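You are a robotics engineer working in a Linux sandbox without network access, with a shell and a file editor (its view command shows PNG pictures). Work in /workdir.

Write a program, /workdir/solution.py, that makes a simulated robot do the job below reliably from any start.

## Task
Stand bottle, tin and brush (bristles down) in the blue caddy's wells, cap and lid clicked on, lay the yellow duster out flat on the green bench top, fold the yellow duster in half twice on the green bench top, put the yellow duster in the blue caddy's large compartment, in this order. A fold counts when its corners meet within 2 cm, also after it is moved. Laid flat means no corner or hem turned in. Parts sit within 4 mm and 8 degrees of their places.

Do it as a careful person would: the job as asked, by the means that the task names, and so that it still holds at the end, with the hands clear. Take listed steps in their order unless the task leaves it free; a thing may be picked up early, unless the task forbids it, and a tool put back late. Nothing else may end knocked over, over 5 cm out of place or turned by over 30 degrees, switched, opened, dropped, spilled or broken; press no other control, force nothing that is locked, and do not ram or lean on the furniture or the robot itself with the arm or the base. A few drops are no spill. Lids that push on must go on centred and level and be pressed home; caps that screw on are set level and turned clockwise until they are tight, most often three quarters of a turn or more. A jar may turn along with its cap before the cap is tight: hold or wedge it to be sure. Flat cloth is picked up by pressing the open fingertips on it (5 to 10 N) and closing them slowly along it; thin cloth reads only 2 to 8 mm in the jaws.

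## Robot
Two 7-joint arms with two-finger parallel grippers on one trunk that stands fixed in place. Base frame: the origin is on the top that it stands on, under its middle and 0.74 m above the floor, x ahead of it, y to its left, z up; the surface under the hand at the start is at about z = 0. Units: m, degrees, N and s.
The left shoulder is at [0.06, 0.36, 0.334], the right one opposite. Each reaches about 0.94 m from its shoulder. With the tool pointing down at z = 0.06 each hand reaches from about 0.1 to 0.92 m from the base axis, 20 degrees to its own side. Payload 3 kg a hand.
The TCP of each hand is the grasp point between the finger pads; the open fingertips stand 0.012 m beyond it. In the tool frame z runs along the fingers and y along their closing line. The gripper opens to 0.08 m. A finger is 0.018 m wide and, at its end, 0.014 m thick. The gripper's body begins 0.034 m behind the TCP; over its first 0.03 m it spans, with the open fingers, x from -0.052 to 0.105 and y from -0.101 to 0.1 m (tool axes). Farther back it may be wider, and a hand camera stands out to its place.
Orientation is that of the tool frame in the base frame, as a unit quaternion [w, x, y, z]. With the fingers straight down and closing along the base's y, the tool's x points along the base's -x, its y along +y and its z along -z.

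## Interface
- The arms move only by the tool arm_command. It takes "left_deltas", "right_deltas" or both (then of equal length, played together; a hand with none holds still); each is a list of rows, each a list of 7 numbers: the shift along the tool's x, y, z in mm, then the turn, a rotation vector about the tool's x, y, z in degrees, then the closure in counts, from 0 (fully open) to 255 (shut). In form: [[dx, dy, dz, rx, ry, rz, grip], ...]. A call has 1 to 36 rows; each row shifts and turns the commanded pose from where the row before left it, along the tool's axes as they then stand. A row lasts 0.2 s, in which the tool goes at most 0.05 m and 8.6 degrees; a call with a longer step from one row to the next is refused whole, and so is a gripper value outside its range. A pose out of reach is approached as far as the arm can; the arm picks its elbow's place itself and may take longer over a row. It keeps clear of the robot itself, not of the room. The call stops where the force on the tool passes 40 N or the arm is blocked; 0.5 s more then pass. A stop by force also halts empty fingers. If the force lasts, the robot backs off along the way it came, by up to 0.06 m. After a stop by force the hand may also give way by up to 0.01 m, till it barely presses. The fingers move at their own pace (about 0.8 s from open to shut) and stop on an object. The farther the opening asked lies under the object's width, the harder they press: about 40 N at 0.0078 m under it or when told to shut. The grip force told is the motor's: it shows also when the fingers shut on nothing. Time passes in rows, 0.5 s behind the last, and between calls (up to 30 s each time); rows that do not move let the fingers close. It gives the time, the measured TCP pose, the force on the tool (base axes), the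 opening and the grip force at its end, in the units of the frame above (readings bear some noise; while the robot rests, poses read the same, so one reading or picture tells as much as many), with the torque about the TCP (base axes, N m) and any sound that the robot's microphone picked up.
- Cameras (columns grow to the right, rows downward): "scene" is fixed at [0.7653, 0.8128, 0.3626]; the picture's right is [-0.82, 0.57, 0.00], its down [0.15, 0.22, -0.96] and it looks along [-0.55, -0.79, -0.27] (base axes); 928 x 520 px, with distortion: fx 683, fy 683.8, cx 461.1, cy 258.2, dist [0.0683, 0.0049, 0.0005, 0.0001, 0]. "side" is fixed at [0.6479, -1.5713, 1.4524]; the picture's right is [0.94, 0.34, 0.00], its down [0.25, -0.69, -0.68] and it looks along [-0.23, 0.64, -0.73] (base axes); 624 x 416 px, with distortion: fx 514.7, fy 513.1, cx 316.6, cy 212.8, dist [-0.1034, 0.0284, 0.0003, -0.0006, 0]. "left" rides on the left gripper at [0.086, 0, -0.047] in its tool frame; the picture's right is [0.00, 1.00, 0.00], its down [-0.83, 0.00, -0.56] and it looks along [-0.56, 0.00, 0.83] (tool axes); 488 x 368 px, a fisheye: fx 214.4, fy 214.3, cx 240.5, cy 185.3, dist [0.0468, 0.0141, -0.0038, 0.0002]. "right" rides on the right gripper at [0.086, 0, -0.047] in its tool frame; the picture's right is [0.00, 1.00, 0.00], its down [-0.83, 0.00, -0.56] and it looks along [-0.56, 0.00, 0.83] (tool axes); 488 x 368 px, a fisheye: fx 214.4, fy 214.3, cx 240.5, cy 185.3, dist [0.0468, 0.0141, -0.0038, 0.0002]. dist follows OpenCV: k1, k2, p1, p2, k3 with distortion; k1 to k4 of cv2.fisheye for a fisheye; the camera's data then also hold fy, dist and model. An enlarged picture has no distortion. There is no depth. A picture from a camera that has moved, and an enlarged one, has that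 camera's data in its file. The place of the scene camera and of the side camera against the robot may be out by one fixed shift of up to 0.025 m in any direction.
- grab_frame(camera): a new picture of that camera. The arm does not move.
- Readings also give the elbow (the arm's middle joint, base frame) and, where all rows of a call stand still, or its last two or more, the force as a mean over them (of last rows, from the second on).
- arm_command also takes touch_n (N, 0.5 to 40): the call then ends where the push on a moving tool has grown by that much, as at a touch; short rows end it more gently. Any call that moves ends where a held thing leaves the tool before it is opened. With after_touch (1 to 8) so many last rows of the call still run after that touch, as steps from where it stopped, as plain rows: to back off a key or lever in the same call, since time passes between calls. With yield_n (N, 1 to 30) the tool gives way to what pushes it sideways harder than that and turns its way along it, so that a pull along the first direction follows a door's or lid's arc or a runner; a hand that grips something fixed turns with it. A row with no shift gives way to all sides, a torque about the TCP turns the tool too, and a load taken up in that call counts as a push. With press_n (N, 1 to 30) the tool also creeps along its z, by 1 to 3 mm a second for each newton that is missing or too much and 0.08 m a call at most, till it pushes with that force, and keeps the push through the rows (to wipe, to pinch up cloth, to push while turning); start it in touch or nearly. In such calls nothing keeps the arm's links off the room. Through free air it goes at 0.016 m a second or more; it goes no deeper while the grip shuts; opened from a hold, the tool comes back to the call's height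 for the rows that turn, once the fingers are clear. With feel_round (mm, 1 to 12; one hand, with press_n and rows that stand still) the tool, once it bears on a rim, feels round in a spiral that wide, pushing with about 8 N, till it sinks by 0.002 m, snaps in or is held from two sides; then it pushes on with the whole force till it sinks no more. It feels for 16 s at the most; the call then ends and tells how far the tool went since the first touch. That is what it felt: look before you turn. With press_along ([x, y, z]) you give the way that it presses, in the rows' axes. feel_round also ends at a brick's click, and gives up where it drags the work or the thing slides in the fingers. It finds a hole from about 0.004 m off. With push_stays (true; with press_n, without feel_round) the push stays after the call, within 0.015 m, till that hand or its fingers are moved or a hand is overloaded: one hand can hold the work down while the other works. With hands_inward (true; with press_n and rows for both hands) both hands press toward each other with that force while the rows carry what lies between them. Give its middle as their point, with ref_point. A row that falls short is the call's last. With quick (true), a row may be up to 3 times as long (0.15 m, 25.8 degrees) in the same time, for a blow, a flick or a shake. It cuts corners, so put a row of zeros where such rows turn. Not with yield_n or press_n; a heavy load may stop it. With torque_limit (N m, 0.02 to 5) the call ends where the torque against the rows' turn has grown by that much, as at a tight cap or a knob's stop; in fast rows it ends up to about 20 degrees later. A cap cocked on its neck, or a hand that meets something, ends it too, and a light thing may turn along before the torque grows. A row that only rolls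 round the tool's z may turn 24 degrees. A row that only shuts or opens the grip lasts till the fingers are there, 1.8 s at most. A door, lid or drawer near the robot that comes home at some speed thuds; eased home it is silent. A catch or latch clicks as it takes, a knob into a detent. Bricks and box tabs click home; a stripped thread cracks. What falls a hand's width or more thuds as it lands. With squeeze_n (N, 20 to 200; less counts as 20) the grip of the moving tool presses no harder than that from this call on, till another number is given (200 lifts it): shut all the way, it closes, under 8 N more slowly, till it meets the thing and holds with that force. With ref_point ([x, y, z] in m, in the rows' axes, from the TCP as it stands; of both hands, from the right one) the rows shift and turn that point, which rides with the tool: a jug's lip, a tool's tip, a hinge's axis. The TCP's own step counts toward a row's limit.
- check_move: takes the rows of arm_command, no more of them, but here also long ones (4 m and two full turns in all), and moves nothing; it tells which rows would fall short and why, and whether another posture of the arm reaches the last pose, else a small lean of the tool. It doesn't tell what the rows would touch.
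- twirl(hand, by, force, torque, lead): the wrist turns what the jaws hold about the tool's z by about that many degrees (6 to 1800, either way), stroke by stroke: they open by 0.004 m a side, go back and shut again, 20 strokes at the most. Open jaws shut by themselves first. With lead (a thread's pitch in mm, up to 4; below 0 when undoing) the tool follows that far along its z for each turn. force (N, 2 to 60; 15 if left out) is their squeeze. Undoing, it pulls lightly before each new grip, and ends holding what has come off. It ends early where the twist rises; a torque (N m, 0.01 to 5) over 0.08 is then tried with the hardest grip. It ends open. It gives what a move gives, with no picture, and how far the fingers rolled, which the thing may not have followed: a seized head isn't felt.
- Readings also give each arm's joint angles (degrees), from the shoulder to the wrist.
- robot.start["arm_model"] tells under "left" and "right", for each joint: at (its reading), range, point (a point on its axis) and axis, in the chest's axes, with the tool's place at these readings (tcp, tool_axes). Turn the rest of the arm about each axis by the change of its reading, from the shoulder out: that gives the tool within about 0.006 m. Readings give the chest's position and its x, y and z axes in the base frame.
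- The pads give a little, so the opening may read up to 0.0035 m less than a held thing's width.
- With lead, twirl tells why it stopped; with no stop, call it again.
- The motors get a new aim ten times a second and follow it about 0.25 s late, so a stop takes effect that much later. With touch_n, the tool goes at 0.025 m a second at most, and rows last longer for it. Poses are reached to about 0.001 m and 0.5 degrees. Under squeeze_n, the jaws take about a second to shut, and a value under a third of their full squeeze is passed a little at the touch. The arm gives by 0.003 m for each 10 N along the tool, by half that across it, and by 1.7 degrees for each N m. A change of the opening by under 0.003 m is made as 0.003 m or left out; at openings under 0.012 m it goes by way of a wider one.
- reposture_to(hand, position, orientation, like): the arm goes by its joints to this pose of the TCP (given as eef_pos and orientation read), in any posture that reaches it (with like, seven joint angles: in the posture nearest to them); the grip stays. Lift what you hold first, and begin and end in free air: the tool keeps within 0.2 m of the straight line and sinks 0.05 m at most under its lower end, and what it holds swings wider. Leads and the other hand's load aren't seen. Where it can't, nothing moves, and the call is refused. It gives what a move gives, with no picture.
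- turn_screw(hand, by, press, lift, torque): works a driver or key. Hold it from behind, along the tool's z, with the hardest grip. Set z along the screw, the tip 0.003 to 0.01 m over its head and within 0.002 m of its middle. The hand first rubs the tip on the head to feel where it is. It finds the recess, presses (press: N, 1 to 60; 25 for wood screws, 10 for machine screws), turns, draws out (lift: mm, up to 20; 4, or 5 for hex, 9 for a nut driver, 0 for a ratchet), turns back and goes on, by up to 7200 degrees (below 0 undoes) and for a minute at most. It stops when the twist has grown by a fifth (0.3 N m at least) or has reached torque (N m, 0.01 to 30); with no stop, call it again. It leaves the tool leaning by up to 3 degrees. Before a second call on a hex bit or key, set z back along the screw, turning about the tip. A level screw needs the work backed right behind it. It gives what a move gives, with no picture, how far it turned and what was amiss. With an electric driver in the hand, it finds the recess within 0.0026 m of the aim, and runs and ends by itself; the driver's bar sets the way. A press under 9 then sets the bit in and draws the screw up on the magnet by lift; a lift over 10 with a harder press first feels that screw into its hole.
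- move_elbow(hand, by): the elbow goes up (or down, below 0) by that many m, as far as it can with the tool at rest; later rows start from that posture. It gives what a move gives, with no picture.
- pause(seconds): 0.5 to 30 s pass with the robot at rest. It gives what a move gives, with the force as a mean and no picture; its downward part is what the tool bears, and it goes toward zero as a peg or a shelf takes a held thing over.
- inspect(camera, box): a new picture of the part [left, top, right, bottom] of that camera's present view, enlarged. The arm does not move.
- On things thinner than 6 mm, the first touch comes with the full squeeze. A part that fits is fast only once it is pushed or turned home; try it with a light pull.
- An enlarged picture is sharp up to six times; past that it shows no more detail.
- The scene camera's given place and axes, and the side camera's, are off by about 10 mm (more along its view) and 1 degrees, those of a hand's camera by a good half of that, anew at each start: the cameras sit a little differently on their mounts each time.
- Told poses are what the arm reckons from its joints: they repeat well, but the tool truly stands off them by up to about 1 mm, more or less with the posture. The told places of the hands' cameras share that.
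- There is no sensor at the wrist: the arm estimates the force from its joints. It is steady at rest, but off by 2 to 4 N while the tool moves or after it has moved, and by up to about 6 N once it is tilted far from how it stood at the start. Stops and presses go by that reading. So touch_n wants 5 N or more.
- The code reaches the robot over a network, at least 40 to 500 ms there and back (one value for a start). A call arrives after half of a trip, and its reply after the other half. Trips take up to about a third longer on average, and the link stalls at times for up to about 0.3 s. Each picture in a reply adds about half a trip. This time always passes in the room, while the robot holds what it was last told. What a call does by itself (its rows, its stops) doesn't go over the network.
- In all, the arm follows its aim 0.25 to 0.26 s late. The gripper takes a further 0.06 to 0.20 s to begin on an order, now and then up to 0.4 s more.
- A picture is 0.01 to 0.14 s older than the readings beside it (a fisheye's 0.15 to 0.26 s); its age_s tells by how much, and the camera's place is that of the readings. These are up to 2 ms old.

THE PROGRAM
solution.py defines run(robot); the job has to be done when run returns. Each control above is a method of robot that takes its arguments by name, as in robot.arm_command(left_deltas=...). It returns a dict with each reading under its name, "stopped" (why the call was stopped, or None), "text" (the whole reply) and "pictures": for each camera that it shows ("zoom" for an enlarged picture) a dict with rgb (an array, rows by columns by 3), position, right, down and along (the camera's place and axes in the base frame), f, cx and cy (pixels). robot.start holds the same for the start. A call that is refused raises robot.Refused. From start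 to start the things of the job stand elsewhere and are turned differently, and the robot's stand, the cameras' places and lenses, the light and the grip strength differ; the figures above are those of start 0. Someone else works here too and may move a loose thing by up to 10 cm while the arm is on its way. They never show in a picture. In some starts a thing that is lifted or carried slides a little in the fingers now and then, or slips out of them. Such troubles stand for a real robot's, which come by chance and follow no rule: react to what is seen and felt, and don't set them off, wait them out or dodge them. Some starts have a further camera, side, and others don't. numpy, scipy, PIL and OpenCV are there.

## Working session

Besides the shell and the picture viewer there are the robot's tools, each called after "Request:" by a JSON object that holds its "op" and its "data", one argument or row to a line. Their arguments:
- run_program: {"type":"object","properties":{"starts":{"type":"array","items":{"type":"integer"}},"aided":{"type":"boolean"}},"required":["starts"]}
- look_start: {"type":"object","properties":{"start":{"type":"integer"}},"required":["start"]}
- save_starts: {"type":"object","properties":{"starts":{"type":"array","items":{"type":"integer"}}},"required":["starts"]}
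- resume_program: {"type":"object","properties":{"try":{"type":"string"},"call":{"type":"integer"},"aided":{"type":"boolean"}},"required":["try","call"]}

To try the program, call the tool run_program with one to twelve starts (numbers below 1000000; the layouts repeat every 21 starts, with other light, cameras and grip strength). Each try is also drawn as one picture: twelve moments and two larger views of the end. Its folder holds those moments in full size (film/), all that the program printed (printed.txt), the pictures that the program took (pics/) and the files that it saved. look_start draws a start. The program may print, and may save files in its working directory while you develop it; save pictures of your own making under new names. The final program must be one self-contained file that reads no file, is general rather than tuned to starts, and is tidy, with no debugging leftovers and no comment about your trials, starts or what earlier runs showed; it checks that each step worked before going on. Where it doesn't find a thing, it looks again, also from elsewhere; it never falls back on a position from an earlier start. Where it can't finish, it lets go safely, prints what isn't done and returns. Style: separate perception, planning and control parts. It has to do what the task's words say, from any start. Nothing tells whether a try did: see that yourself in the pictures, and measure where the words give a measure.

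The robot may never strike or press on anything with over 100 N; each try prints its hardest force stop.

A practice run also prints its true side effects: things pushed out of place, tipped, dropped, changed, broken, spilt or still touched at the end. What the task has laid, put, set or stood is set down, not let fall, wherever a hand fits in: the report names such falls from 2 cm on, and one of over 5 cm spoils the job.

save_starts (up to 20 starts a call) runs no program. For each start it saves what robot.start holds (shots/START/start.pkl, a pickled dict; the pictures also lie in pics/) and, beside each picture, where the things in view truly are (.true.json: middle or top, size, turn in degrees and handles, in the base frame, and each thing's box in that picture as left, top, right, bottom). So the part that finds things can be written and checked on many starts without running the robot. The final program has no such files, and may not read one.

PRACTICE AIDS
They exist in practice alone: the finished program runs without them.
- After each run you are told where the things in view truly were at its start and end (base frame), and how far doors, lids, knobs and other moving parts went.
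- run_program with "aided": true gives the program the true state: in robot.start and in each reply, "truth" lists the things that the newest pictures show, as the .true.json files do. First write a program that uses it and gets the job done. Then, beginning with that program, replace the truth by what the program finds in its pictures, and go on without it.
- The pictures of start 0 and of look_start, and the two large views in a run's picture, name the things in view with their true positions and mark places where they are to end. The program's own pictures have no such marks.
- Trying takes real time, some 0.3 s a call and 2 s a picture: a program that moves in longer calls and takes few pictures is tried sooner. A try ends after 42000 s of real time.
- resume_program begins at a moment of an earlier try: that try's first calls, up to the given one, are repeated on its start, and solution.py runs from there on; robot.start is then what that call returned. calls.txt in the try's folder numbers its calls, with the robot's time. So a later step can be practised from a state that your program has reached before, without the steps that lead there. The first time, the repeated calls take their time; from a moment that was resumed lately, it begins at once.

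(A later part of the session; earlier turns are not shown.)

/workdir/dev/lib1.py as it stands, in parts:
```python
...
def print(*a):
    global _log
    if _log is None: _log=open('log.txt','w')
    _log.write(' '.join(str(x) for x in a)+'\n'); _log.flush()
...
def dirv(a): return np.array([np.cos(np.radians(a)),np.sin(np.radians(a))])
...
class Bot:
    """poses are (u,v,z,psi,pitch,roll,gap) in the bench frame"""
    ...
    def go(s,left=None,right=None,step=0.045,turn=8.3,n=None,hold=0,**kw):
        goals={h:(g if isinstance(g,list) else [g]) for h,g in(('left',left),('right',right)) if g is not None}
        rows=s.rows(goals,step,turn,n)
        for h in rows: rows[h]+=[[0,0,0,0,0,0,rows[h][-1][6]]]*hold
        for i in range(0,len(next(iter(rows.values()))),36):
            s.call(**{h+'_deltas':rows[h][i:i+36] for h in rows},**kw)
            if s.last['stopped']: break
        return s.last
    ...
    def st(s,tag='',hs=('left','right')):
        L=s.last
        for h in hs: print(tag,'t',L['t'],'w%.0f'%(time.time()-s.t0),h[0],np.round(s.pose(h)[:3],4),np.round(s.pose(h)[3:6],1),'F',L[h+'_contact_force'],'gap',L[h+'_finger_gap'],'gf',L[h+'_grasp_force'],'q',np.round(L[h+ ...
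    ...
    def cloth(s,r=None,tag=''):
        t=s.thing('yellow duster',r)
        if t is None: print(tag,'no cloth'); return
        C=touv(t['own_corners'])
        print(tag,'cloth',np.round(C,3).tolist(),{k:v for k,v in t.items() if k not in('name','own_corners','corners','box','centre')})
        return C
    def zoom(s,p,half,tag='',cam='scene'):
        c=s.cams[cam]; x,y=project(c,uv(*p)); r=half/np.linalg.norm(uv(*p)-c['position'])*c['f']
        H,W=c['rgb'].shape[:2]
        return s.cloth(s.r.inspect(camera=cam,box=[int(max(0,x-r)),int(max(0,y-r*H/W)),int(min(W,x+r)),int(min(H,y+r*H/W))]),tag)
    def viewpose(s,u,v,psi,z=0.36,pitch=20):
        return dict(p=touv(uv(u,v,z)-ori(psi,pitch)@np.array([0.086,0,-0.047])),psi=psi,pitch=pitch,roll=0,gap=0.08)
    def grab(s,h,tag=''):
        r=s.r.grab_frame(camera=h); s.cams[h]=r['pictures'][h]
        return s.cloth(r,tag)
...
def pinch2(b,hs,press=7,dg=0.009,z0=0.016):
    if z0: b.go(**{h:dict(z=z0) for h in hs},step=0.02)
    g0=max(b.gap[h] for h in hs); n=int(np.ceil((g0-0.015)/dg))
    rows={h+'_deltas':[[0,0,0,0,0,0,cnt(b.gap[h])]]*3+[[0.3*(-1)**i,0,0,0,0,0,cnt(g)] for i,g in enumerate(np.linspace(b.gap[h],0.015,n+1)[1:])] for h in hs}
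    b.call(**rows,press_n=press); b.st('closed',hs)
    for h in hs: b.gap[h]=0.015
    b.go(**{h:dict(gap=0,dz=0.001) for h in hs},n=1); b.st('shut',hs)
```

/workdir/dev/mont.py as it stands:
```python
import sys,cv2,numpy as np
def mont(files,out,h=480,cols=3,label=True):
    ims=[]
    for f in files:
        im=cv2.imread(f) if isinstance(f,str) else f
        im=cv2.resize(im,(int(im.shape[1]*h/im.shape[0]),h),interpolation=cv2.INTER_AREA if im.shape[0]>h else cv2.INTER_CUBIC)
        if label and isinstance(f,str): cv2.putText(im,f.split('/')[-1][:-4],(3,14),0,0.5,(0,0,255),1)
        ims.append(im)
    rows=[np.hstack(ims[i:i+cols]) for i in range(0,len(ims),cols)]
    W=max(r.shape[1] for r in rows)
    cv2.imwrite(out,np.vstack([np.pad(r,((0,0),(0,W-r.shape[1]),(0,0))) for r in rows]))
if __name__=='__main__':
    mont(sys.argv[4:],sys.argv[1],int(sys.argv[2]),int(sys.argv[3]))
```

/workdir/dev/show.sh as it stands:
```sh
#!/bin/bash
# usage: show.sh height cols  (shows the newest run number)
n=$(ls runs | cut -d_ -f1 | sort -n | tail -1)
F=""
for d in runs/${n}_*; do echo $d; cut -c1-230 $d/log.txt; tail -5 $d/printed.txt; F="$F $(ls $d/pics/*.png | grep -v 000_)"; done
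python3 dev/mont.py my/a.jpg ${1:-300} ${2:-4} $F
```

View /workdir/my/a.jpg

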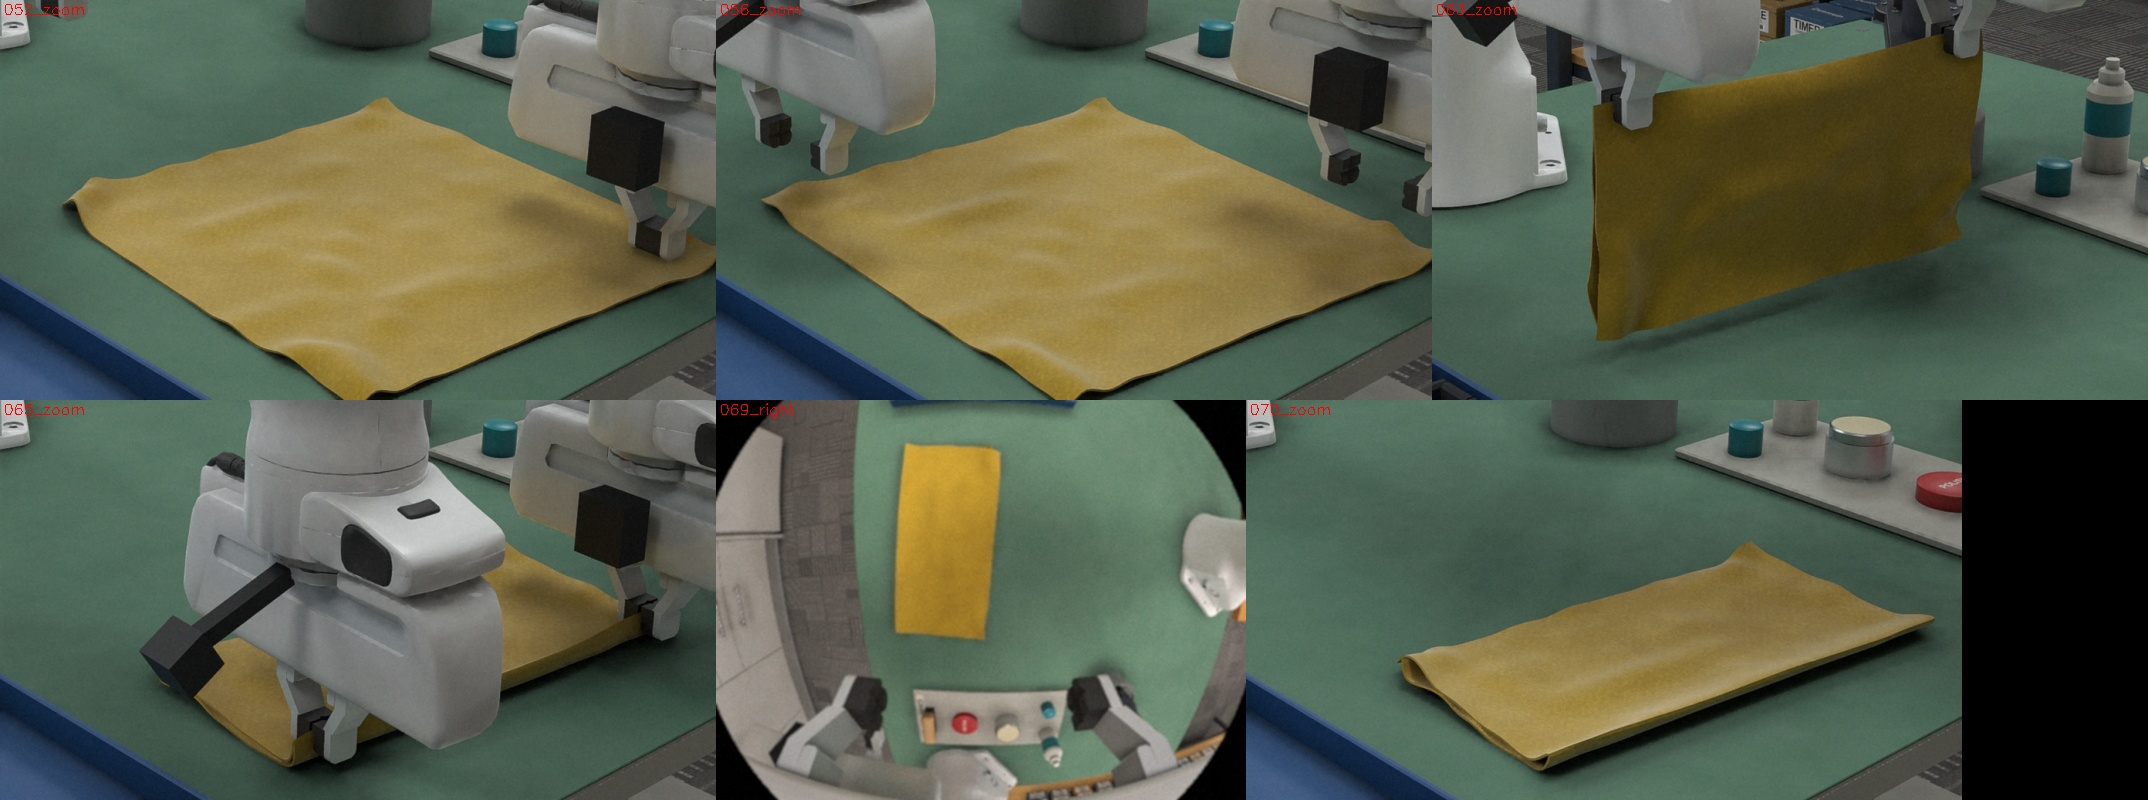

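```bash
cd /workdir; tail -4 runs/018_start1/calls.txt; cat >> dev/lib1.py <<'EOF'
def spread(C): print('   pairs',[(i,j,round(float(np.linalg.norm(C[i]-C[j]))*1000)) for i in range(4) for j in range(i)])
EOF
cat dev/lib1.py > solution.py; cat >> solution.py <<'EOF'
def run(robot):
    b=Bot(robot)
    e=dirv(-4.7); p=np.array([.2755,.232])+0.068*dirv(85.3)
    b.go(left=dict(p=[0.0,0.5,0.25]),right=dict(p=[*p,0.05],psi=85.3,pitch=0,gap=0.07)); b.st()
    pinch2(b,['right'],press=10,z0=0.017); b.cloth()
    def path(P,**kw): b.go(right=[dict(p=[*(p+e*d),z]) for d,z in P],**kw)
    path([(0,0.06),(-0.06,0.15),(-0.12,0.15)],step=0.03,hold=2); b.st('hang',['right'])
    spread(b.zoom([0.16,0.3,0.08],0.2,'hang'))
    path([(-0.10,0.115),(-0.04,0.09),(0.08,0.035),(0.11,0.024)],step=0.02); b.st('laid',['right'])
    spread(b.zoom([0.33,0.3,0.02],0.17,'laid'))
    b.go(right=[dict(gap=0.04),dict(dz=0.08)])
    b.go(right=b.viewpose(0.33,0.28,90,z=0.28),hold=2)
    b.grab('right','flat'); spread(b.zoom([0.33,0.3,0.02],0.17,'flat')); b.st()
EOF
```

```text
51 86.9 s arm_command
52 89.6 s arm_command
53 89.7 s grab_frame
54 89.8 s inspect
```

Request:
{"op": "resume_program", "data": {
  "try": "018_start1",
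  "call": 52,
  "aided": true
}}

```text
start 1: the program ran to its end; ended at 109 s after 12 calls; force stops 2, the hardest at 40 N; side effects: none; picture: runs/019_start1/film.png
truly, at the start (base frame, m): spray bottle middle [0.016, 0.139, 0.051], turned 134.0 degrees; polish tin middle [0.102, 0.173, 0.025], turned 134.0 degrees; grille brush middle [0.207, 0.274, 0.025], turned 134.0 degrees; teal cap middle [0.073, 0.095, 0.02], turned 134.0 degrees; red lid middle [0.16, 0.228, 0.014], turned 134.0 degrees; yellow duster middle [0.354, -0.015, 0.019], its own corners [[0.332, -0.123, 0.001], [0.287, -0.022, 0.001], [0.302, -0.011, 0.013], [0.46, -0.025, 0.001]], 25% lying open; green bench top top [0.247, -0.177, 0.0], turned 135.0 degrees; blue caddy's large compartment top [0.636, -0.24, 0.004], turned 135.0 degrees; blue caddy middle [0.608, -0.269, 0.013], turned 135.0 degrees
truly, at the end (base frame, m): spray bottle middle [0.016, 0.139, 0.051], turned 134.0 degrees; polish tin middle [0.102, 0.173, 0.025], turned 134.0 degrees; grille brush middle [0.207, 0.274, 0.025], turned 134.0 degrees; teal cap middle [0.073, 0.095, 0.02], turned 134.0 degrees; red lid middle [0.16, 0.228, 0.014], turned 134.0 degrees; yellow duster middle [0.448, -0.034, 0.007], its own corners [[0.348, 0.005, 0.001], [0.371, -0.054, 0.014], [0.35, -0.027, 0.021], [0.356, -0.032, 0.004]], 27% lying open; green bench top top [0.247, -0.177, 0.0], turned 135.0 degrees; blue caddy's large compartment top [0.636, -0.24, 0.004], turned 135.0 degrees; care kit board middle [0.124, 0.194, 0.004], turned 134.0 degrees; blue caddy middle [0.608, -0.269, 0.013], turned 135.0 degrees
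```

```bash
cd /workdir; bash dev/show.sh 400 3
```

```text
runs/019_start1
 t 93.1 w11 l [0.     0.5002 0.2497] [-4.9 -0.  -0.3] F [2.2, -1.7, -0.1] gap 0.0403 gf 0.0 q [-10 -43  12 169  10  53 -56]
 t 93.1 w11 r [0.2814 0.3001 0.0502] [85.5  0.  -0.3] F [1.1, -1.1, -0.3] gap 0.0696 gf 0.0 q [ 64  26 -15 133  18  22  -6]
STOP stopped in row 10 (right hand): the held thing left the tool; the commanded pose is now th
closed t 98.2 w56 r [0.2801 0.302  0.0145] [85.6 -0.5 -0.1] F [1.8, -0.7, 0.7] gap 0.0154 gf 0.0 q [ 61  32 -12 131  20  18  -8]
shut t 99.5 w71 r [0.2802 0.3018 0.0147] [85.6 -0.4  0. ] F [1.8, -0.6, -0.6] gap 0.0029 gf 32.4 q [ 61  32 -12 132  20  18  -8]
 cloth [[0.411, 0.227, 0.01], [0.387, 0.218, 0.002], [0.156, 0.239, 0.014], [0.161, 0.244, 0.001]] {'top_z': 0.032, 'lies_open': 0.42}
hang t 102.1 w99 r [0.1609 0.3096 0.1507] [85.6 -0.4  0. ] F [2.1, -0.5, 1.3] gap 0.0029 gf 32.2 q [ 75  15 -15 130   6  36  14]
hang cloth [[0.172, 0.247, 0.001], [0.156, 0.245, 0.021], [0.129, 0.244, 0.019], [0.153, 0.248, 0.02]] {'top_z': 0.166, 'lies_open': 0.09}
   pairs [(1, 0, 25), (2, 0, 46), (2, 1, 27), (3, 0, 26), (3, 1, 4), (3, 2, 24)]
laid t 106.0 w143 r [0.391  0.2915 0.0243] [85.6 -0.4 -0.2] F [-0.5, 2.5, 3.2] gap 0.0031 gf 32.1 q [ 48  30 -11 132  19  19 -20]
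laid cloth [[0.243, 0.249, 0.001], [0.302, 0.224, 0.014], [0.267, 0.229, 0.021], [0.276, 0.229, 0.005]] {'top_z': 0.04, 'lies_open': 0.25}
   pairs [(1, 0, 65), (2, 0, 37), (2, 1, 36), (3, 0, 38), (3, 1, 28), (3, 2, 18)]
flat cloth [[0.243, 0.25, 0.001], [0.301, 0.224, 0.014], [0.267, 0.228, 0.021], [0.274, 0.229, 0.004]] {'top_z': 0.036, 'lies_open': 0.27}
flat cloth [[0.243, 0.25, 0.001], [0.301, 0.224, 0.014], [0.267, 0.228, 0.021], [0.274, 0.229, 0.004]] {'top_z': 0.036, 'lies_open': 0.27}
   pairs [(1, 0, 65), (2, 0, 38), (2, 1, 35), (3, 0, 38), (3, 1, 28), (3, 2, 19)]
 t 109.2 w171 l [0.0003 0.5001 0.2497] [-4.9 -0.  -0.3] F [2.2, -1.8, 0.5] gap 0.0403 gf 0.1 q [ -9 -43  12 169  10  53 -56]
 t 109.2 w171 r [0.3298 0.3451 0.2072] [90.  20.1  0.3] F [2.3, 1.1, -1.3] gap 0.0799 gf 0.1 q [ 58  22 -18 106   5  73  -7]
```

View /workdir/my/a.jpg

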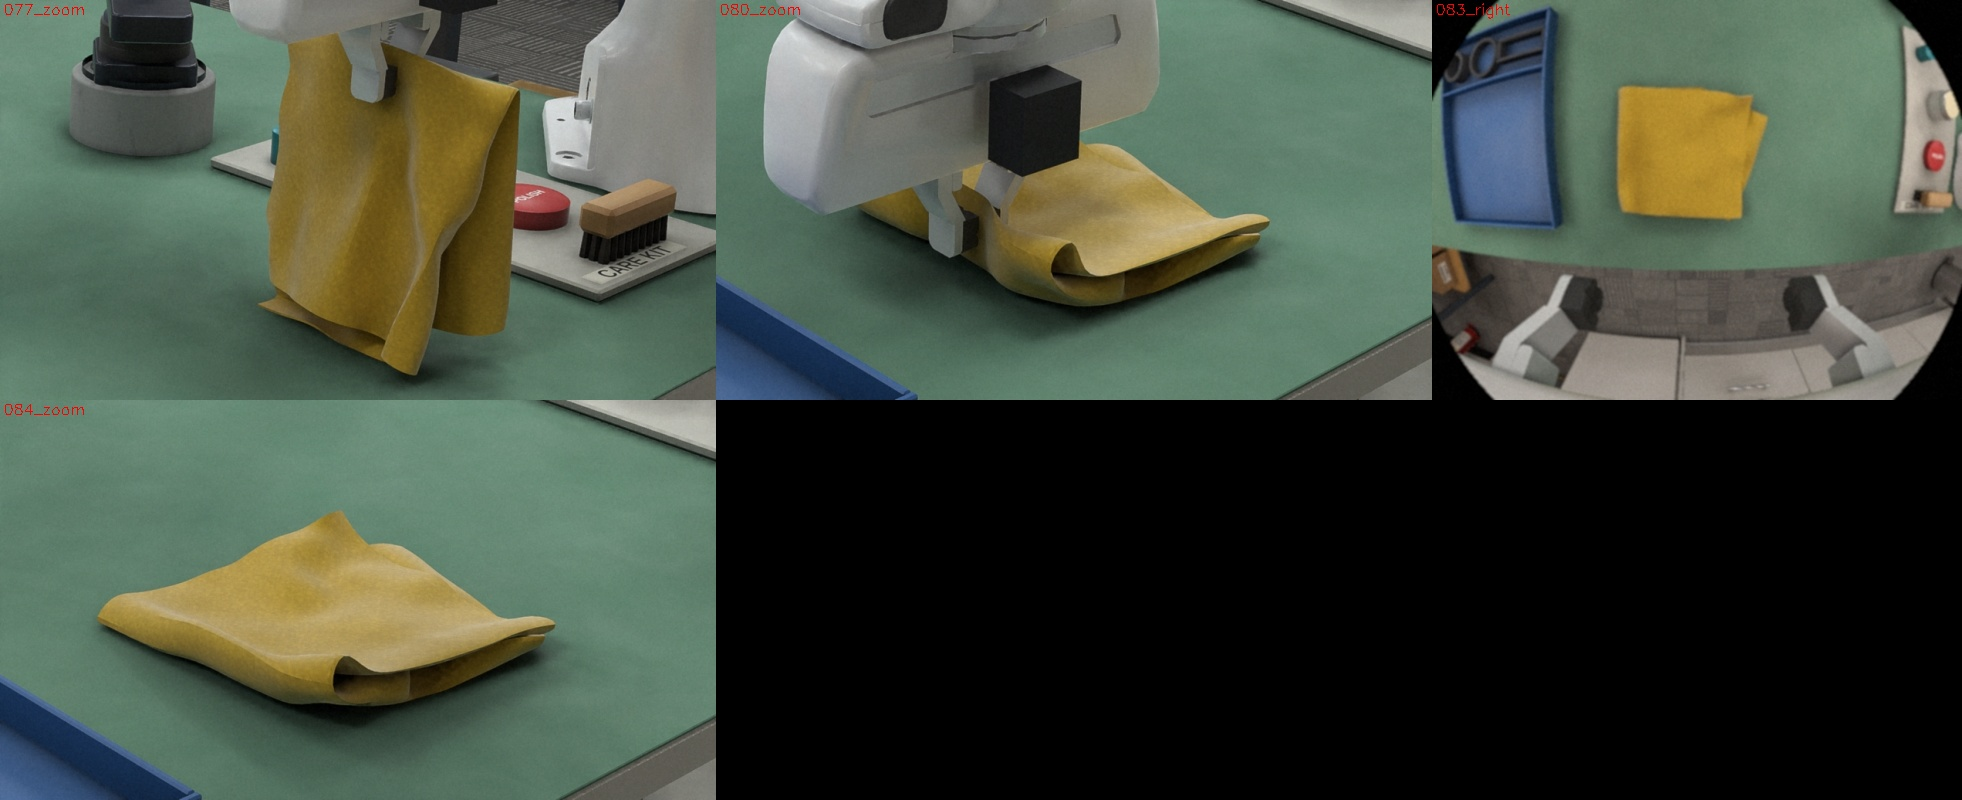

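```bash
cd /workdir; python3 -c "
import cv2,numpy as np
a=cv2.imread('runs/016_start1/pics/073_right.png')[50:170,160:360]; a=cv2.resize(a,None,fx=5,fy=5,interpolation=cv2.INTER_CUBIC)
a=(255*(a/255.)**0.6).astype(np.uint8)
b=cv2.imread('runs/016_start1/pics/069_right.png')[50:170,160:360]; b=cv2.resize(b,None,fx=5,fy=5,interpolation=cv2.INTER_CUBIC)
b=(255*(b/255.)**0.6).astype(np.uint8)
cv2.imwrite('my/a.jpg',np.hstack([b,a]))"; cat runs/019_start1/printed.txt | head
```

```text
(no output)
```

View /workdir/my/a.jpg

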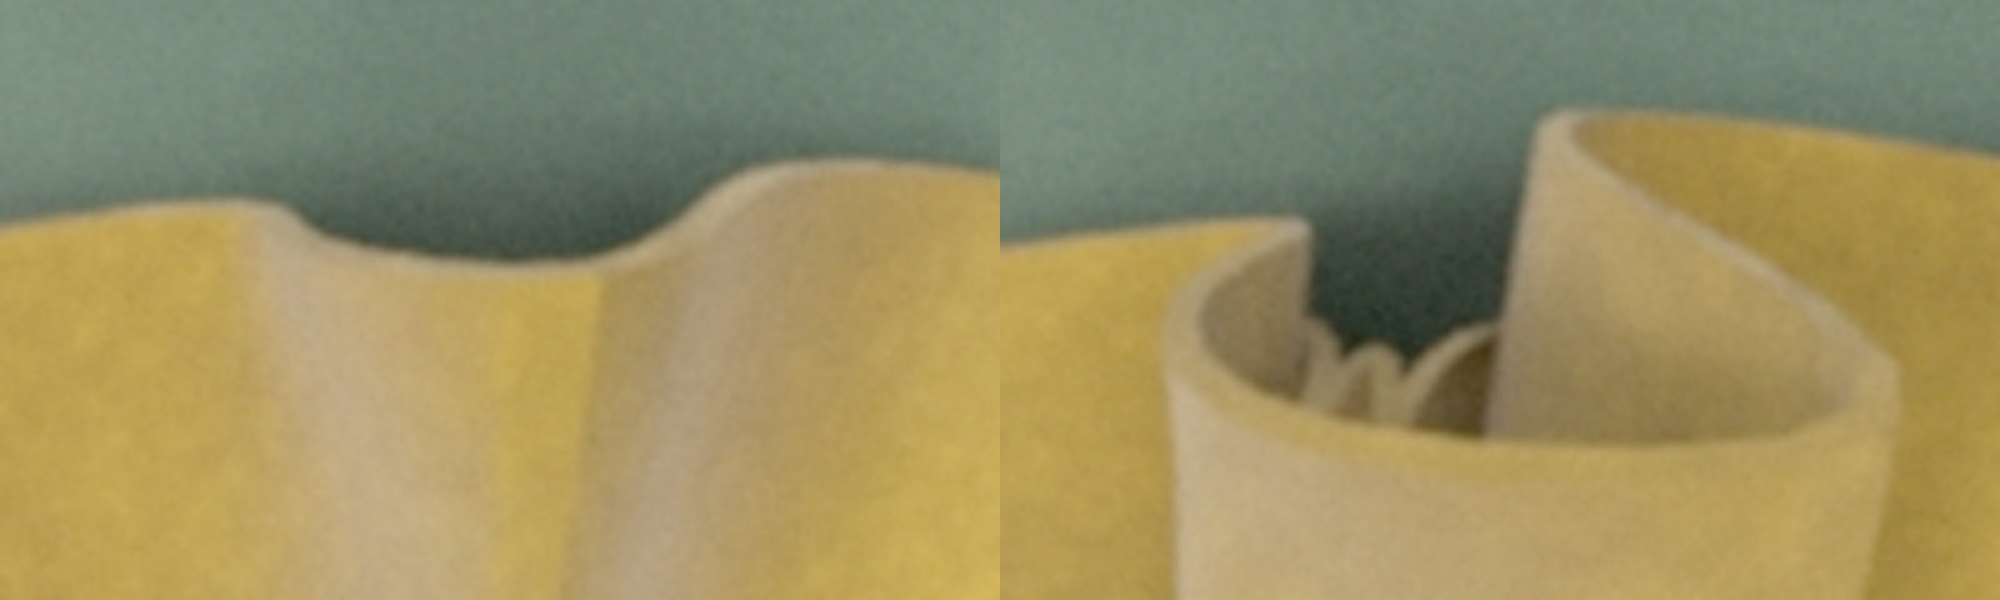

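```bash
cd /workdir; cat >> dev/lib1.py <<'EOF'
def chk(b,left=None,right=None):
    g=dict(b.gap); goals={h:(x if isinstance(x,list) else [x]) for h,x in(('left',left),('right',right)) if x is not None}
    rows=b.rows(goals,0.1,20,None); b.gap=g
    return b.r.check_move(**{h+'_deltas':rows[h] for h in rows})['text']
EOF
cat dev/lib1.py > solution.py; cat >> solution.py <<'EOF'
def run(robot):
    b=Bot(robot)
    e=dirv(-4.7); f=dirv(85.3); m=np.array([.2755,.232])
    pr=m+0.014*f; pl=m+0.122*f
    b.go(left=dict(p=[*(pl+0.1*f),0.12],psi=-94.7,gap=0.07),right=dict(p=[*(pr-0.05*f),0.10],psi=85.3,pitch=0,gap=0.07)); b.st()
    for a,c in((0,0),(-10,0),(-20,0),(-10,-10),(-20,-10),(-20,-20)):
        t=chk(b,left=dict(p=[*pl,0.03],pitch=a),right=dict(p=[*pr,0.03],pitch=c)); print(a,c,t[:200].replace('\n',' '))
        if 'every row is in reach' in t: break
    b.go(left=dict(p=[*pl,0.05],pitch=a),right=dict(p=[*pr,0.05],pitch=c)); b.st()
    pinch2(b,['left'],press=10,z0=0.017); b.zoom([0.28,0.3,0.03],0.17,'l'); b.grab('right')
    b.go(left=dict(dz=0.02)); b.grab('right')
    pinch2(b,['right'],press=10,z0=0.017); b.zoom([0.28,0.3,0.03],0.17,'r'); b.grab('right')
    def path(P,**kw): b.go(left=[dict(p=[*(pl+e*d),z]) for d,z in P],right=[dict(p=[*(pr+e*d),z]) for d,z in P],**kw)
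    path([(0,0.06),(-0.05,0.15),(-0.10,0.15)],step=0.03,hold=2); b.st('hang')
    spread(b.zoom([0.16,0.3,0.08],0.2,'hang'))
    path([(-0.08,0.115),(-0.02,0.09),(0.10,0.035),(0.13,0.024)],step=0.02); b.st('laid')
    spread(b.zoom([0.33,0.3,0.02],0.17,'laid'))
    b.go(left=[dict(gap=0.04),dict(dz=0.08,dv=0.02)],right=[dict(gap=0.04),dict(dz=0.08)])
    b.go(left=dict(p=[0.05,0.5,0.25]),right=b.viewpose(0.33,0.26,90,z=0.28),hold=2)
    b.grab('right','flat'); spread(b.zoom([0.33,0.3,0.02],0.17,'flat')); b.st()
EOF
```

```text
(no output)
```

Request:
{"op": "resume_program", "data": {
  "try": "018_start1",
  "call": 52,
  "aided": true
}}

```text
start 1: the program ran to its end; ended at 119 s after 25 calls; force stops 1, the hardest at 40 N; side effects: none; picture: runs/020_start1/film.png
truly, at the start (base frame, m): spray bottle middle [0.016, 0.139, 0.051], turned 134.0 degrees; polish tin middle [0.102, 0.173, 0.025], turned 134.0 degrees; grille brush middle [0.207, 0.274, 0.025], turned 134.0 degrees; teal cap middle [0.073, 0.095, 0.02], turned 134.0 degrees; red lid middle [0.16, 0.228, 0.014], turned 134.0 degrees; yellow duster middle [0.354, -0.015, 0.019], its own corners [[0.332, -0.123, 0.001], [0.287, -0.022, 0.001], [0.302, -0.011, 0.013], [0.46, -0.025, 0.001]], 25% lying open; green bench top top [0.247, -0.177, 0.0], turned 135.0 degrees; blue caddy's large compartment top [0.636, -0.24, 0.004], turned 135.0 degrees; blue caddy middle [0.608, -0.269, 0.013], turned 135.0 degrees
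truly, at the end (base frame, m): spray bottle middle [0.016, 0.139, 0.051], turned 134.0 degrees; polish tin middle [0.102, 0.173, 0.025], turned 134.0 degrees; grille brush middle [0.207, 0.274, 0.025], turned 134.0 degrees; teal cap middle [0.073, 0.095, 0.02], turned 134.0 degrees; red lid middle [0.16, 0.228, 0.014], turned 134.0 degrees; yellow duster middle [0.475, 0.006, 0.013], its own corners [[0.497, -0.044, 0.001], [0.48, -0.061, 0.001], [0.437, 0.113, 0.011], [0.44, 0.105, 0.001]], 22% lying open; green bench top top [0.247, -0.177, 0.0], turned 135.0 degrees; blue caddy's large compartment top [0.636, -0.24, 0.004], turned 135.0 degrees; blue caddy middle [0.608, -0.269, 0.013], turned 135.0 degrees; care kit board middle [0.124, 0.194, 0.004], turned 134.0 degrees
```

```bash
cd /workdir; bash dev/show.sh 400 3
```

```text
runs/020_start1
   * right hand out of reach, approached as far as the arm can : row 3 (row 3: the arm would meet the other arm; short by 0.012 m and 6.0 degrees)
 t 92.0 w6 l [0.1483 0.3986 0.1793] [-27.2  -0.3  -0.2] F [0.5, -0.5, 0.5] gap 0.0485 gf 0.1 q [ 16 -14  15 160   7  33 -48]
 t 92.0 w6 r [0.2261 0.2402 0.251 ] [162.   16.5   0.1] F [1.6, 1.1, -1.3] gap 0.0797 gf 0.1 q [ 69  -5 -10 136 -18  59 -48]
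0 0 left hand would fall short: row 2 (row 2: the arm would meet the other arm; short by 0.055 m and 0.0 degrees; no clear posture reaches the last pose from here; it does with the tool turned by [-13.0, 
-10 0 left hand would fall short: row 2 (row 2: the arm would meet the other arm; short by 0.014 m and 1.0 degrees; no clear posture reaches the last pose from here; it does with the tool turned by [-4.0, 1
-20 0 every row is in reach
 t 96.3 w22 l [0.28   0.3594 0.0389] [-27.  -19.7  -0.3] F [-0.1, 23.6, -18.1] gap 0.0703 gf 0.1 q [ 137  -66 -117  135  -99   36   20]
 t 96.3 w22 r [0.2845 0.2442 0.0575] [158.3  -2.2   3.5] F [3.0, -21.6, 21.7] gap 0.0696 gf 0.1 q [ 56  18  -7 147  14  11 -77]
closed t 100.6 w44 l [0.2816 0.3567 0.0227] [-27.5 -21.7  -0. ] F [-1.8, 21.9, 1.7] gap 0.0154 gf 0.1 q [ 138  -69 -119  134 -103   34   21]
shut t 101.8 w53 l [0.2816 0.3572 0.0231] [-27.9 -21.4  -0.2] F [-1.8, 22.1, 2.5] gap 0.0019 gf 31.5 q [ 138  -69 -119  134 -103   34   21]
l cloth [[0.422, 0.233, 0.018], [0.416, 0.219, 0.008], [0.129, 0.241, 0.012], [0.134, 0.245, 0.001]] {'top_z': 0.018, 'lies_open': 0.49}
 cloth [[0.422, 0.233, 0.018], [0.416, 0.219, 0.008], [0.129, 0.241, 0.012], [0.134, 0.245, 0.001]] {'top_z': 0.018, 'lies_open': 0.49}
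 cloth [[0.42, 0.235, 0.018], [0.414, 0.221, 0.008], [0.13, 0.243, 0.013], [0.134, 0.247, 0.001]] {'top_z': 0.028, 'lies_open': 0.47}
STOP stopped in row 2 (right hand): the force on the tool passed its limit at 40 N (the reading
closed t 106.7 w96 r [0.2871 0.2449 0.0164] [157.4  -2.5   4.5] F [2.0, -1.1, 2.8] gap 0.0144 gf 0.0 q [ 51  26  -2 145  15   4 -78]
shut t 108.0 w105 r [0.2876 0.2447 0.0174] [157.6  -2.2   4.5] F [1.8, -1.2, 0.8] gap 0.0 gf 24.7 q [ 52  26  -2 145  15   4 -78]
r cloth [[0.421, 0.237, 0.017], [0.414, 0.223, 0.007], [0.129, 0.243, 0.013], [0.134, 0.248, 0.001]] {'top_z': 0.025, 'lies_open': 0.48}
 cloth [[0.421, 0.237, 0.017], [0.414, 0.223, 0.007], [0.129, 0.243, 0.013], [0.134, 0.248, 0.001]] {'top_z': 0.025, 'lies_open': 0.48}
hang t 110.7 w129 l [0.1848 0.3637 0.1531] [-27.9 -21.8  -0.4] F [-1.0, 18.9, 9.5] gap 0.0019 gf 32.1 q [106 -58 -94 158 -84  38  10]
hang t 110.7 w129 r [0.1834 0.2509 0.1459] [154.3  -3.6   3.3] F [4.3, -18.4, -6.3] gap 0.0 gf 24.8 q [ 68   6  -9 145   4  24 -53]
hang cloth [[0.303, 0.339, 0.009], [0.298, 0.317, 0.001], [0.147, 0.32, 0.005], [0.157, 0.325, 0.001]] {'top_z': 0.145, 'lies_open': 0.19}
   pairs [(1, 0, 24), (2, 0, 157), (2, 1, 151), (3, 0, 147), (3, 1, 142), (3, 2, 12)]
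laid t 114.6 w164 l [0.4103 0.3521 0.0221] [-27.2 -22.   -0. ] F [-2.1, 27.7, 24.2] gap 0.0019 gf 31.6 q [ 154  -77 -117  111  -92   38   13]
laid t 114.6 w164 r [0.41   0.2465 0.0321] [153.7  -3.7   3.8] F [0.7, -22.0, -3.2] gap 0.0 gf 24.4 q [ 33  24   0 143  18   9 -93]
laid cloth [[0.39, 0.334, 0.001], [0.394, 0.31, 0.001], [0.228, 0.382, 0.01], [0.235, 0.38, 0.001]] {'top_z': 0.038, 'lies_open': 0.22}
   pairs [(1, 0, 24), (2, 0, 169), (2, 1, 181), (3, 0, 162), (3, 1, 174), (3, 2, 12)]
flat cloth [[0.383, 0.32, 0.001], [0.383, 0.296, 0.001], [0.229, 0.389, 0.011], [0.237, 0.385, 0.001]] {'top_z': 0.043, 'lies_open': 0.22}
flat cloth [[0.383, 0.32, 0.001], [0.383, 0.296, 0.001], [0.229, 0.389, 0.011], [0.237, 0.385, 0.001]] {'top_z': 0.043, 'lies_open': 0.22}
   pairs [(1, 0, 24), (2, 0, 168), (2, 1, 180), (3, 0, 160), (3, 1, 171), (3, 2, 13)]
 t 119.2 w197 l [0.0576 0.4929 0.2621] [-27.8 -19.4  -0.6] F [0.3, 2.0, 3.0] gap 0.0398 gf 0.1 q [ 64 -79 -68 163 -58  68 -27]
 t 119.2 w197 r [0.3177 0.3218 0.2058] [92.7 19.9  1.3] F [2.8, 0.7, -0.3] gap 0.0799 gf 0.1 q [ 60  18 -18 112   3  70  -7]
```

View /workdir/my/a.jpg

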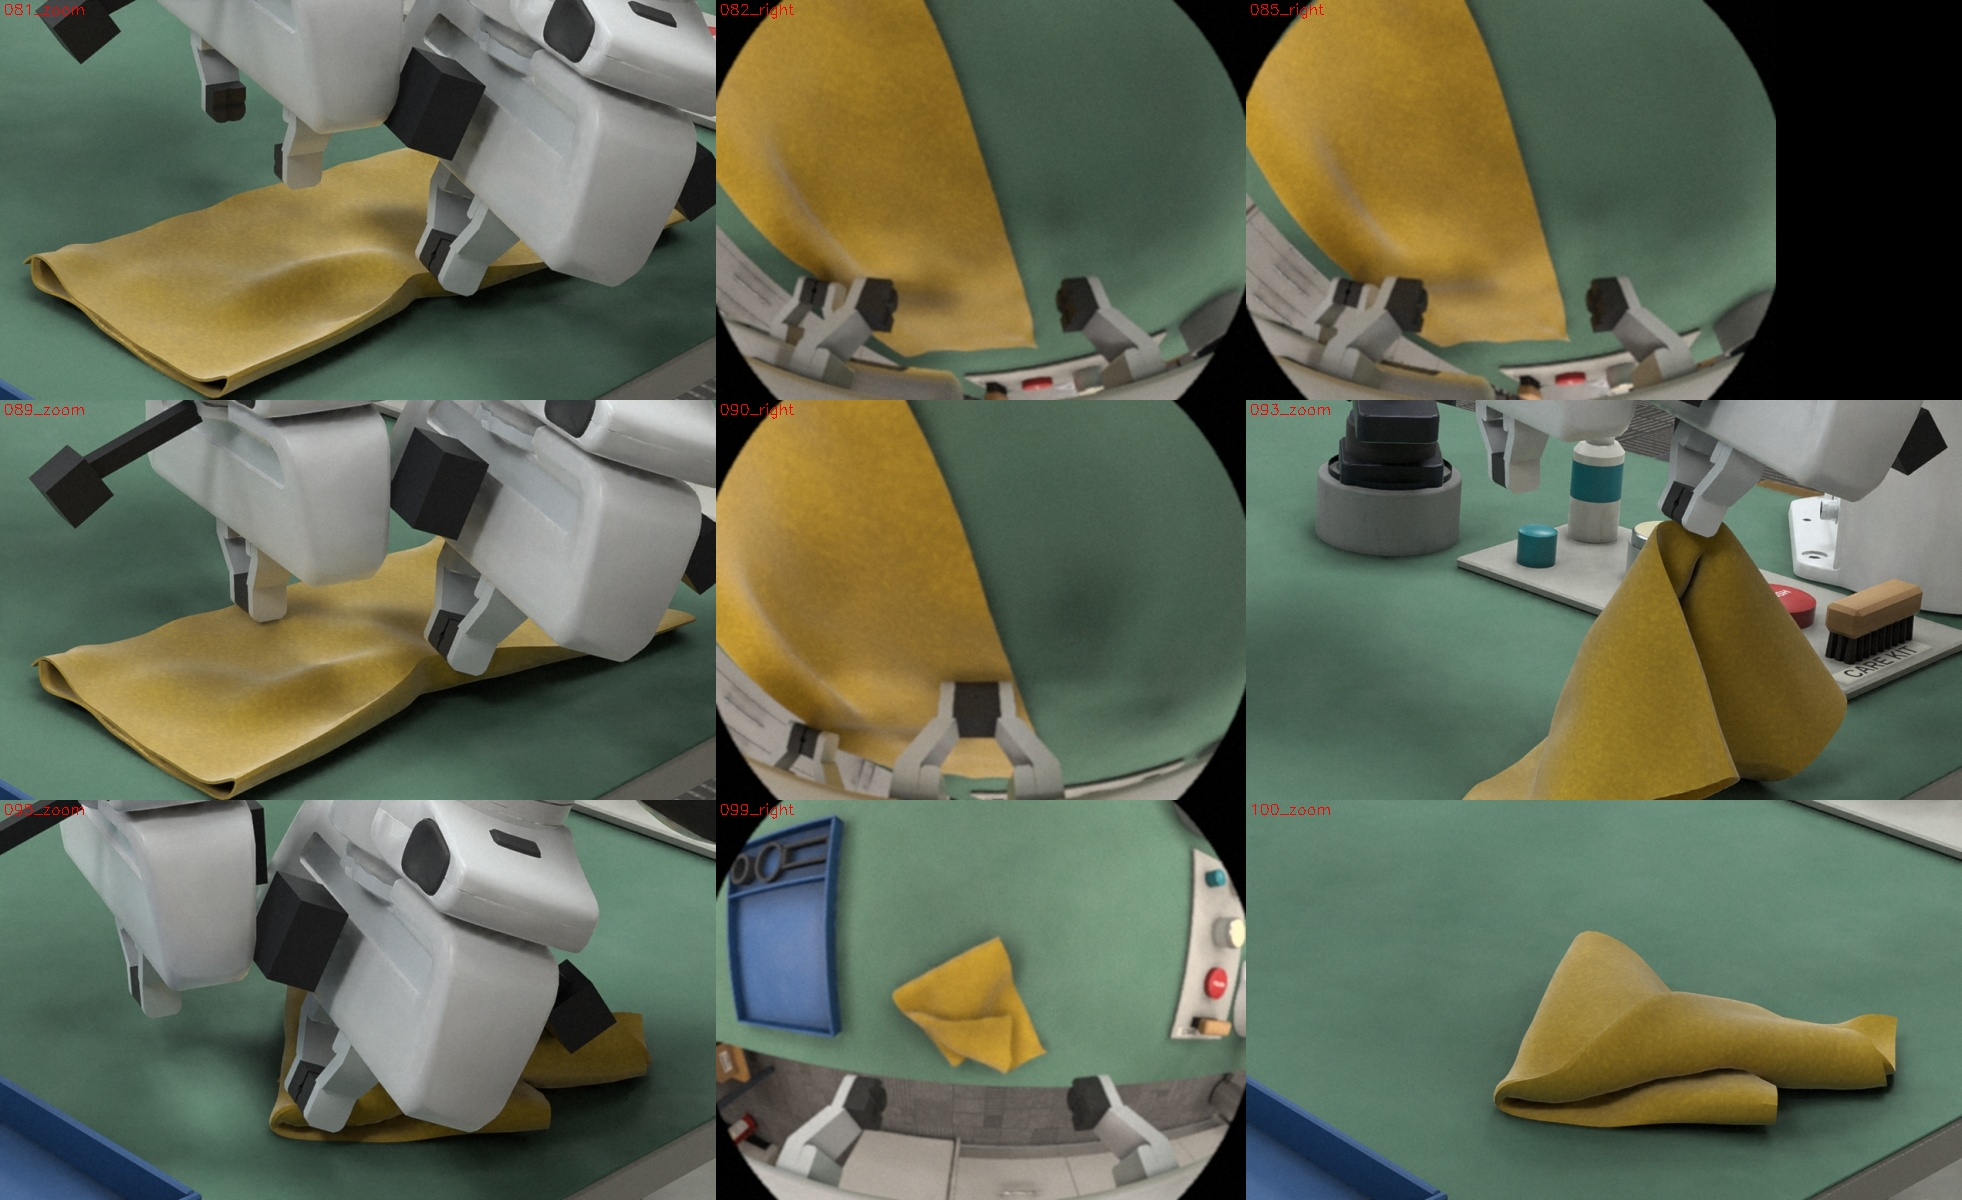

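```bash
cd /workdir
cat dev/lib1.py > solution.py; cat >> solution.py <<'EOF'
def run(robot):
    b=Bot(robot)
    e=dirv(-4.7); f=dirv(85.3); m=np.array([.2755,.232])
    pr=m+0.014*f; pl=m+0.122*f
    b.go(right=dict(p=[.36,.14,0.15]))
    b.go(left=dict(p=[*(pl+0.08*f),0.12],psi=-94.7,gap=0.07),right=dict(p=[*(pr-0.08*f),0.10],psi=85.3,pitch=0,gap=0.07)); b.st()
    for a,c in((-10,0),(-20,0),(-10,-10),(-20,-10),(-20,-20)):
        t=chk(b,left=dict(p=[*pl,0.03],pitch=a),right=dict(p=[*pr,0.03],pitch=c)); print(a,c,t[:200].replace('\n',' '))
        if 'every row is in reach' in t: break
    b.go(left=dict(p=[*pl,0.05],pitch=a),right=dict(p=[*pr,0.05],pitch=c)); b.st()
    pinch2(b,['left'],press=10,z0=0.017); b.zoom([0.28,0.3,0.03],0.17,'l'); b.grab('right')
    b.go(left=dict(dz=0.02)); b.grab('right')
    pinch2(b,['right'],press=10,z0=0.017); b.zoom([0.28,0.3,0.03],0.17,'r'); b.grab('right')
    def path(P,**kw): b.go(left=[dict(p=[*(pl+e*d),z]) for d,z in P],right=[dict(p=[*(pr+e*d),z]) for d,z in P],**kw)
    path([(0,0.06),(-0.05,0.15),(-0.10,0.15)],step=0.03,hold=2); b.st('hang')
    spread(b.zoom([0.16,0.3,0.08],0.2,'hang'))
    path([(-0.08,0.115),(-0.02,0.09),(0.10,0.035),(0.13,0.024)],step=0.02); b.st('laid')
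    spread(b.zoom([0.33,0.3,0.02],0.17,'laid'))
    b.go(left=[dict(gap=0.04),dict(dz=0.08,dv=0.02)],right=[dict(gap=0.04),dict(dz=0.08)])
    b.go(left=dict(p=[0.1,0.52,0.25]))
    b.go(right=b.viewpose(0.33,0.26,90,z=0.28),hold=2)
    b.grab('right','flat'); spread(b.zoom([0.33,0.3,0.02],0.17,'flat')); b.st()
EOF
```

```text
(no output)
```

Request:
{"op": "resume_program", "data": {
  "try": "018_start1",
  "call": 52,
  "aided": true
}}

```text
start 1: the program ran to its end; ended at 124 s after 25 calls; force stops 0; side effects: none; picture: runs/021_start1/film.png
truly, at the start (base frame, m): spray bottle middle [0.016, 0.139, 0.051], turned 134.0 degrees; polish tin middle [0.102, 0.173, 0.025], turned 134.0 degrees; grille brush middle [0.207, 0.274, 0.025], turned 134.0 degrees; teal cap middle [0.073, 0.095, 0.02], turned 134.0 degrees; red lid middle [0.16, 0.228, 0.014], turned 134.0 degrees; yellow duster middle [0.354, -0.015, 0.019], its own corners [[0.332, -0.123, 0.001], [0.287, -0.022, 0.001], [0.302, -0.011, 0.013], [0.46, -0.025, 0.001]], 25% lying open; green bench top top [0.247, -0.177, 0.0], turned 135.0 degrees; blue caddy's large compartment top [0.636, -0.24, 0.004], turned 135.0 degrees; blue caddy middle [0.608, -0.269, 0.013], turned 135.0 degrees
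truly, at the end (base frame, m): spray bottle middle [0.016, 0.139, 0.051], turned 134.0 degrees; polish tin middle [0.102, 0.173, 0.025], turned 134.0 degrees; grille brush middle [0.207, 0.274, 0.025], turned 134.0 degrees; teal cap middle [0.073, 0.095, 0.02], turned 134.0 degrees; red lid middle [0.16, 0.228, 0.014], turned 134.0 degrees; yellow duster middle [0.463, -0.057, 0.005], its own corners [[0.365, -0.046, 0.001], [0.379, -0.078, 0.011], [0.364, -0.045, 0.019], [0.367, -0.042, 0.003]], 27% lying open; green bench top top [0.247, -0.177, 0.0], turned 135.0 degrees; blue caddy's large compartment top [0.636, -0.24, 0.004], turned 135.0 degrees; blue caddy middle [0.608, -0.269, 0.013], turned 135.0 degrees; care kit board middle [0.124, 0.194, 0.004], turned 134.0 degrees
```

```bash
cd /workdir; bash dev/show.sh 400 3
```

```text
runs/021_start1
 t 94.8 w17 l [0.2916 0.4333 0.1195] [-94.8  -0.2  -0.3] F [1.3, 0.1, 0.1] gap 0.0703 gf 0.1 q [  1  18  28 133 -16  31 -99]
 t 94.8 w17 r [0.2697 0.1663 0.0999] [85.4  0.2  0.2] F [2.8, -1.4, -0.1] gap 0.0696 gf 0.1 q [ 64   2 -14 160   1  18   8]
-10 0 every row is in reach
 t 96.4 w23 l [0.2859 0.3532 0.0497] [-94.6  -9.4  -0.3] F [2.0, 1.0, 1.2] gap 0.0703 gf 0.0 q [ -2  31  35 134 -20  24 -92]
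 t 96.4 w23 r [0.2765 0.2462 0.0498] [85.4  0.3  0.2] F [-0.1, 0.2, -0.6] gap 0.0696 gf 0.1 q [ 62  20 -12 144  13  17  -2]
closed t 101.8 w80 l [0.2867 0.3537 0.0155] [-94.5  -9.5  -0.4] F [1.4, 0.5, 8.9] gap 0.0132 gf 0.5 q [  1  36  30 132 -24  21 -90]
shut t 103.2 w98 l [0.2868 0.3536 0.0155] [-94.4  -9.3  -0.2] F [1.4, 1.5, 7.3] gap 0.0053 gf 4.5 q [  2  36  30 132 -24  21 -90]
l cloth [[0.417, 0.255, 0.017], [0.412, 0.24, 0.007], [0.139, 0.263, 0.013], [0.144, 0.266, 0.001]] {'top_z': 0.03, 'lies_open': 0.44}
 cloth [[0.417, 0.255, 0.017], [0.412, 0.24, 0.007], [0.139, 0.263, 0.013], [0.144, 0.266, 0.001]] {'top_z': 0.03, 'lies_open': 0.44}
 cloth [[0.412, 0.257, 0.018], [0.409, 0.242, 0.007], [0.141, 0.264, 0.013], [0.146, 0.267, 0.001]] {'top_z': 0.048, 'lies_open': 0.43}
closed t 109.6 w170 r [0.2763 0.2478 0.0149] [85.5 -0.4  0.4] F [1.4, 0.7, 9.3] gap 0.0134 gf 2.7 q [ 59  27  -8 142  16  12  -4]
shut t 110.4 w183 r [0.2766 0.2475 0.015 ] [85.5 -0.5  0.2] F [2.6, 1.0, 6.4] gap 0.006 gf 25.1 q [ 58  27  -8 142  16  12  -4]
r cloth [[0.392, 0.233, 0.007], [0.376, 0.228, 0.001], [0.161, 0.247, 0.008], [0.166, 0.252, 0.001]] {'top_z': 0.048, 'lies_open': 0.37}
 cloth [[0.392, 0.233, 0.007], [0.376, 0.228, 0.001], [0.161, 0.247, 0.008], [0.166, 0.252, 0.001]] {'top_z': 0.048, 'lies_open': 0.37}
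hang t 113.8 w264 l [0.1858 0.363  0.1501] [-94.6  -9.6  -0.3] F [0.6, 1.0, 2.6] gap 0.005 gf 3.6 q [-68  20  96 153 -20  34 -94]
hang t 113.8 w264 r [0.177  0.2541 0.1458] [85.5 -0.4  0.3] F [1.1, 0.9, -2.4] gap 0.006 gf 24.6 q [ 72   7 -12 141   2  31  17]
hang cloth [[0.171, 0.242, 0.015], [0.165, 0.235, 0.039], [0.146, 0.241, 0.019], [0.164, 0.249, 0.016]] {'top_z': 0.165, 'lies_open': 0.07}
   pairs [(1, 0, 26), (2, 0, 25), (2, 1, 28), (3, 0, 10), (3, 1, 27), (3, 2, 20)]
laid t 117.6 w355 l [0.4154 0.3418 0.0254] [-94.6  -9.6  -0.1] F [1.2, 1.9, 2.1] gap 0.0053 gf 4.8 q [  1  53  40 104 -35  40 -81]
laid t 117.6 w355 r [0.4064 0.2343 0.0246] [85.5 -0.4  0.2] F [-0.5, 1.1, 1.2] gap 0.006 gf 25.7 q [ 44  25  -9 142  17  13 -22]
laid cloth [[0.291, 0.225, 0.001], [0.325, 0.213, 0.011], [0.288, 0.225, 0.018], [0.291, 0.23, 0.002]] {'top_z': 0.041, 'lies_open': 0.23}
   pairs [(1, 0, 37), (2, 0, 17), (2, 1, 39), (3, 0, 5), (3, 1, 39), (3, 2, 17)]
flat cloth [[0.291, 0.226, 0.001], [0.323, 0.213, 0.011], [0.289, 0.226, 0.019], [0.289, 0.23, 0.003]] {'top_z': 0.026, 'lies_open': 0.27}
flat cloth [[0.291, 0.226, 0.001], [0.323, 0.213, 0.011], [0.289, 0.226, 0.019], [0.289, 0.23, 0.003]] {'top_z': 0.026, 'lies_open': 0.27}
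   pairs [(1, 0, 36), (2, 0, 18), (2, 1, 37), (3, 0, 5), (3, 1, 39), (3, 2, 17)]
 t 123.7 w402 l [0.1003 0.5217 0.2501] [-94.6  -9.7  -0.2] F [1.1, 1.5, 1.6] gap 0.0403 gf 0.1 q [-112   36  119  149  -27   60 -110]
 t 123.7 w402 r [0.3301 0.3246 0.2068] [89.8 20.1  0.1] F [1.3, 0.4, -0.3] gap 0.0799 gf 0.0 q [ 54  18 -13 111   3  71  -5]
```

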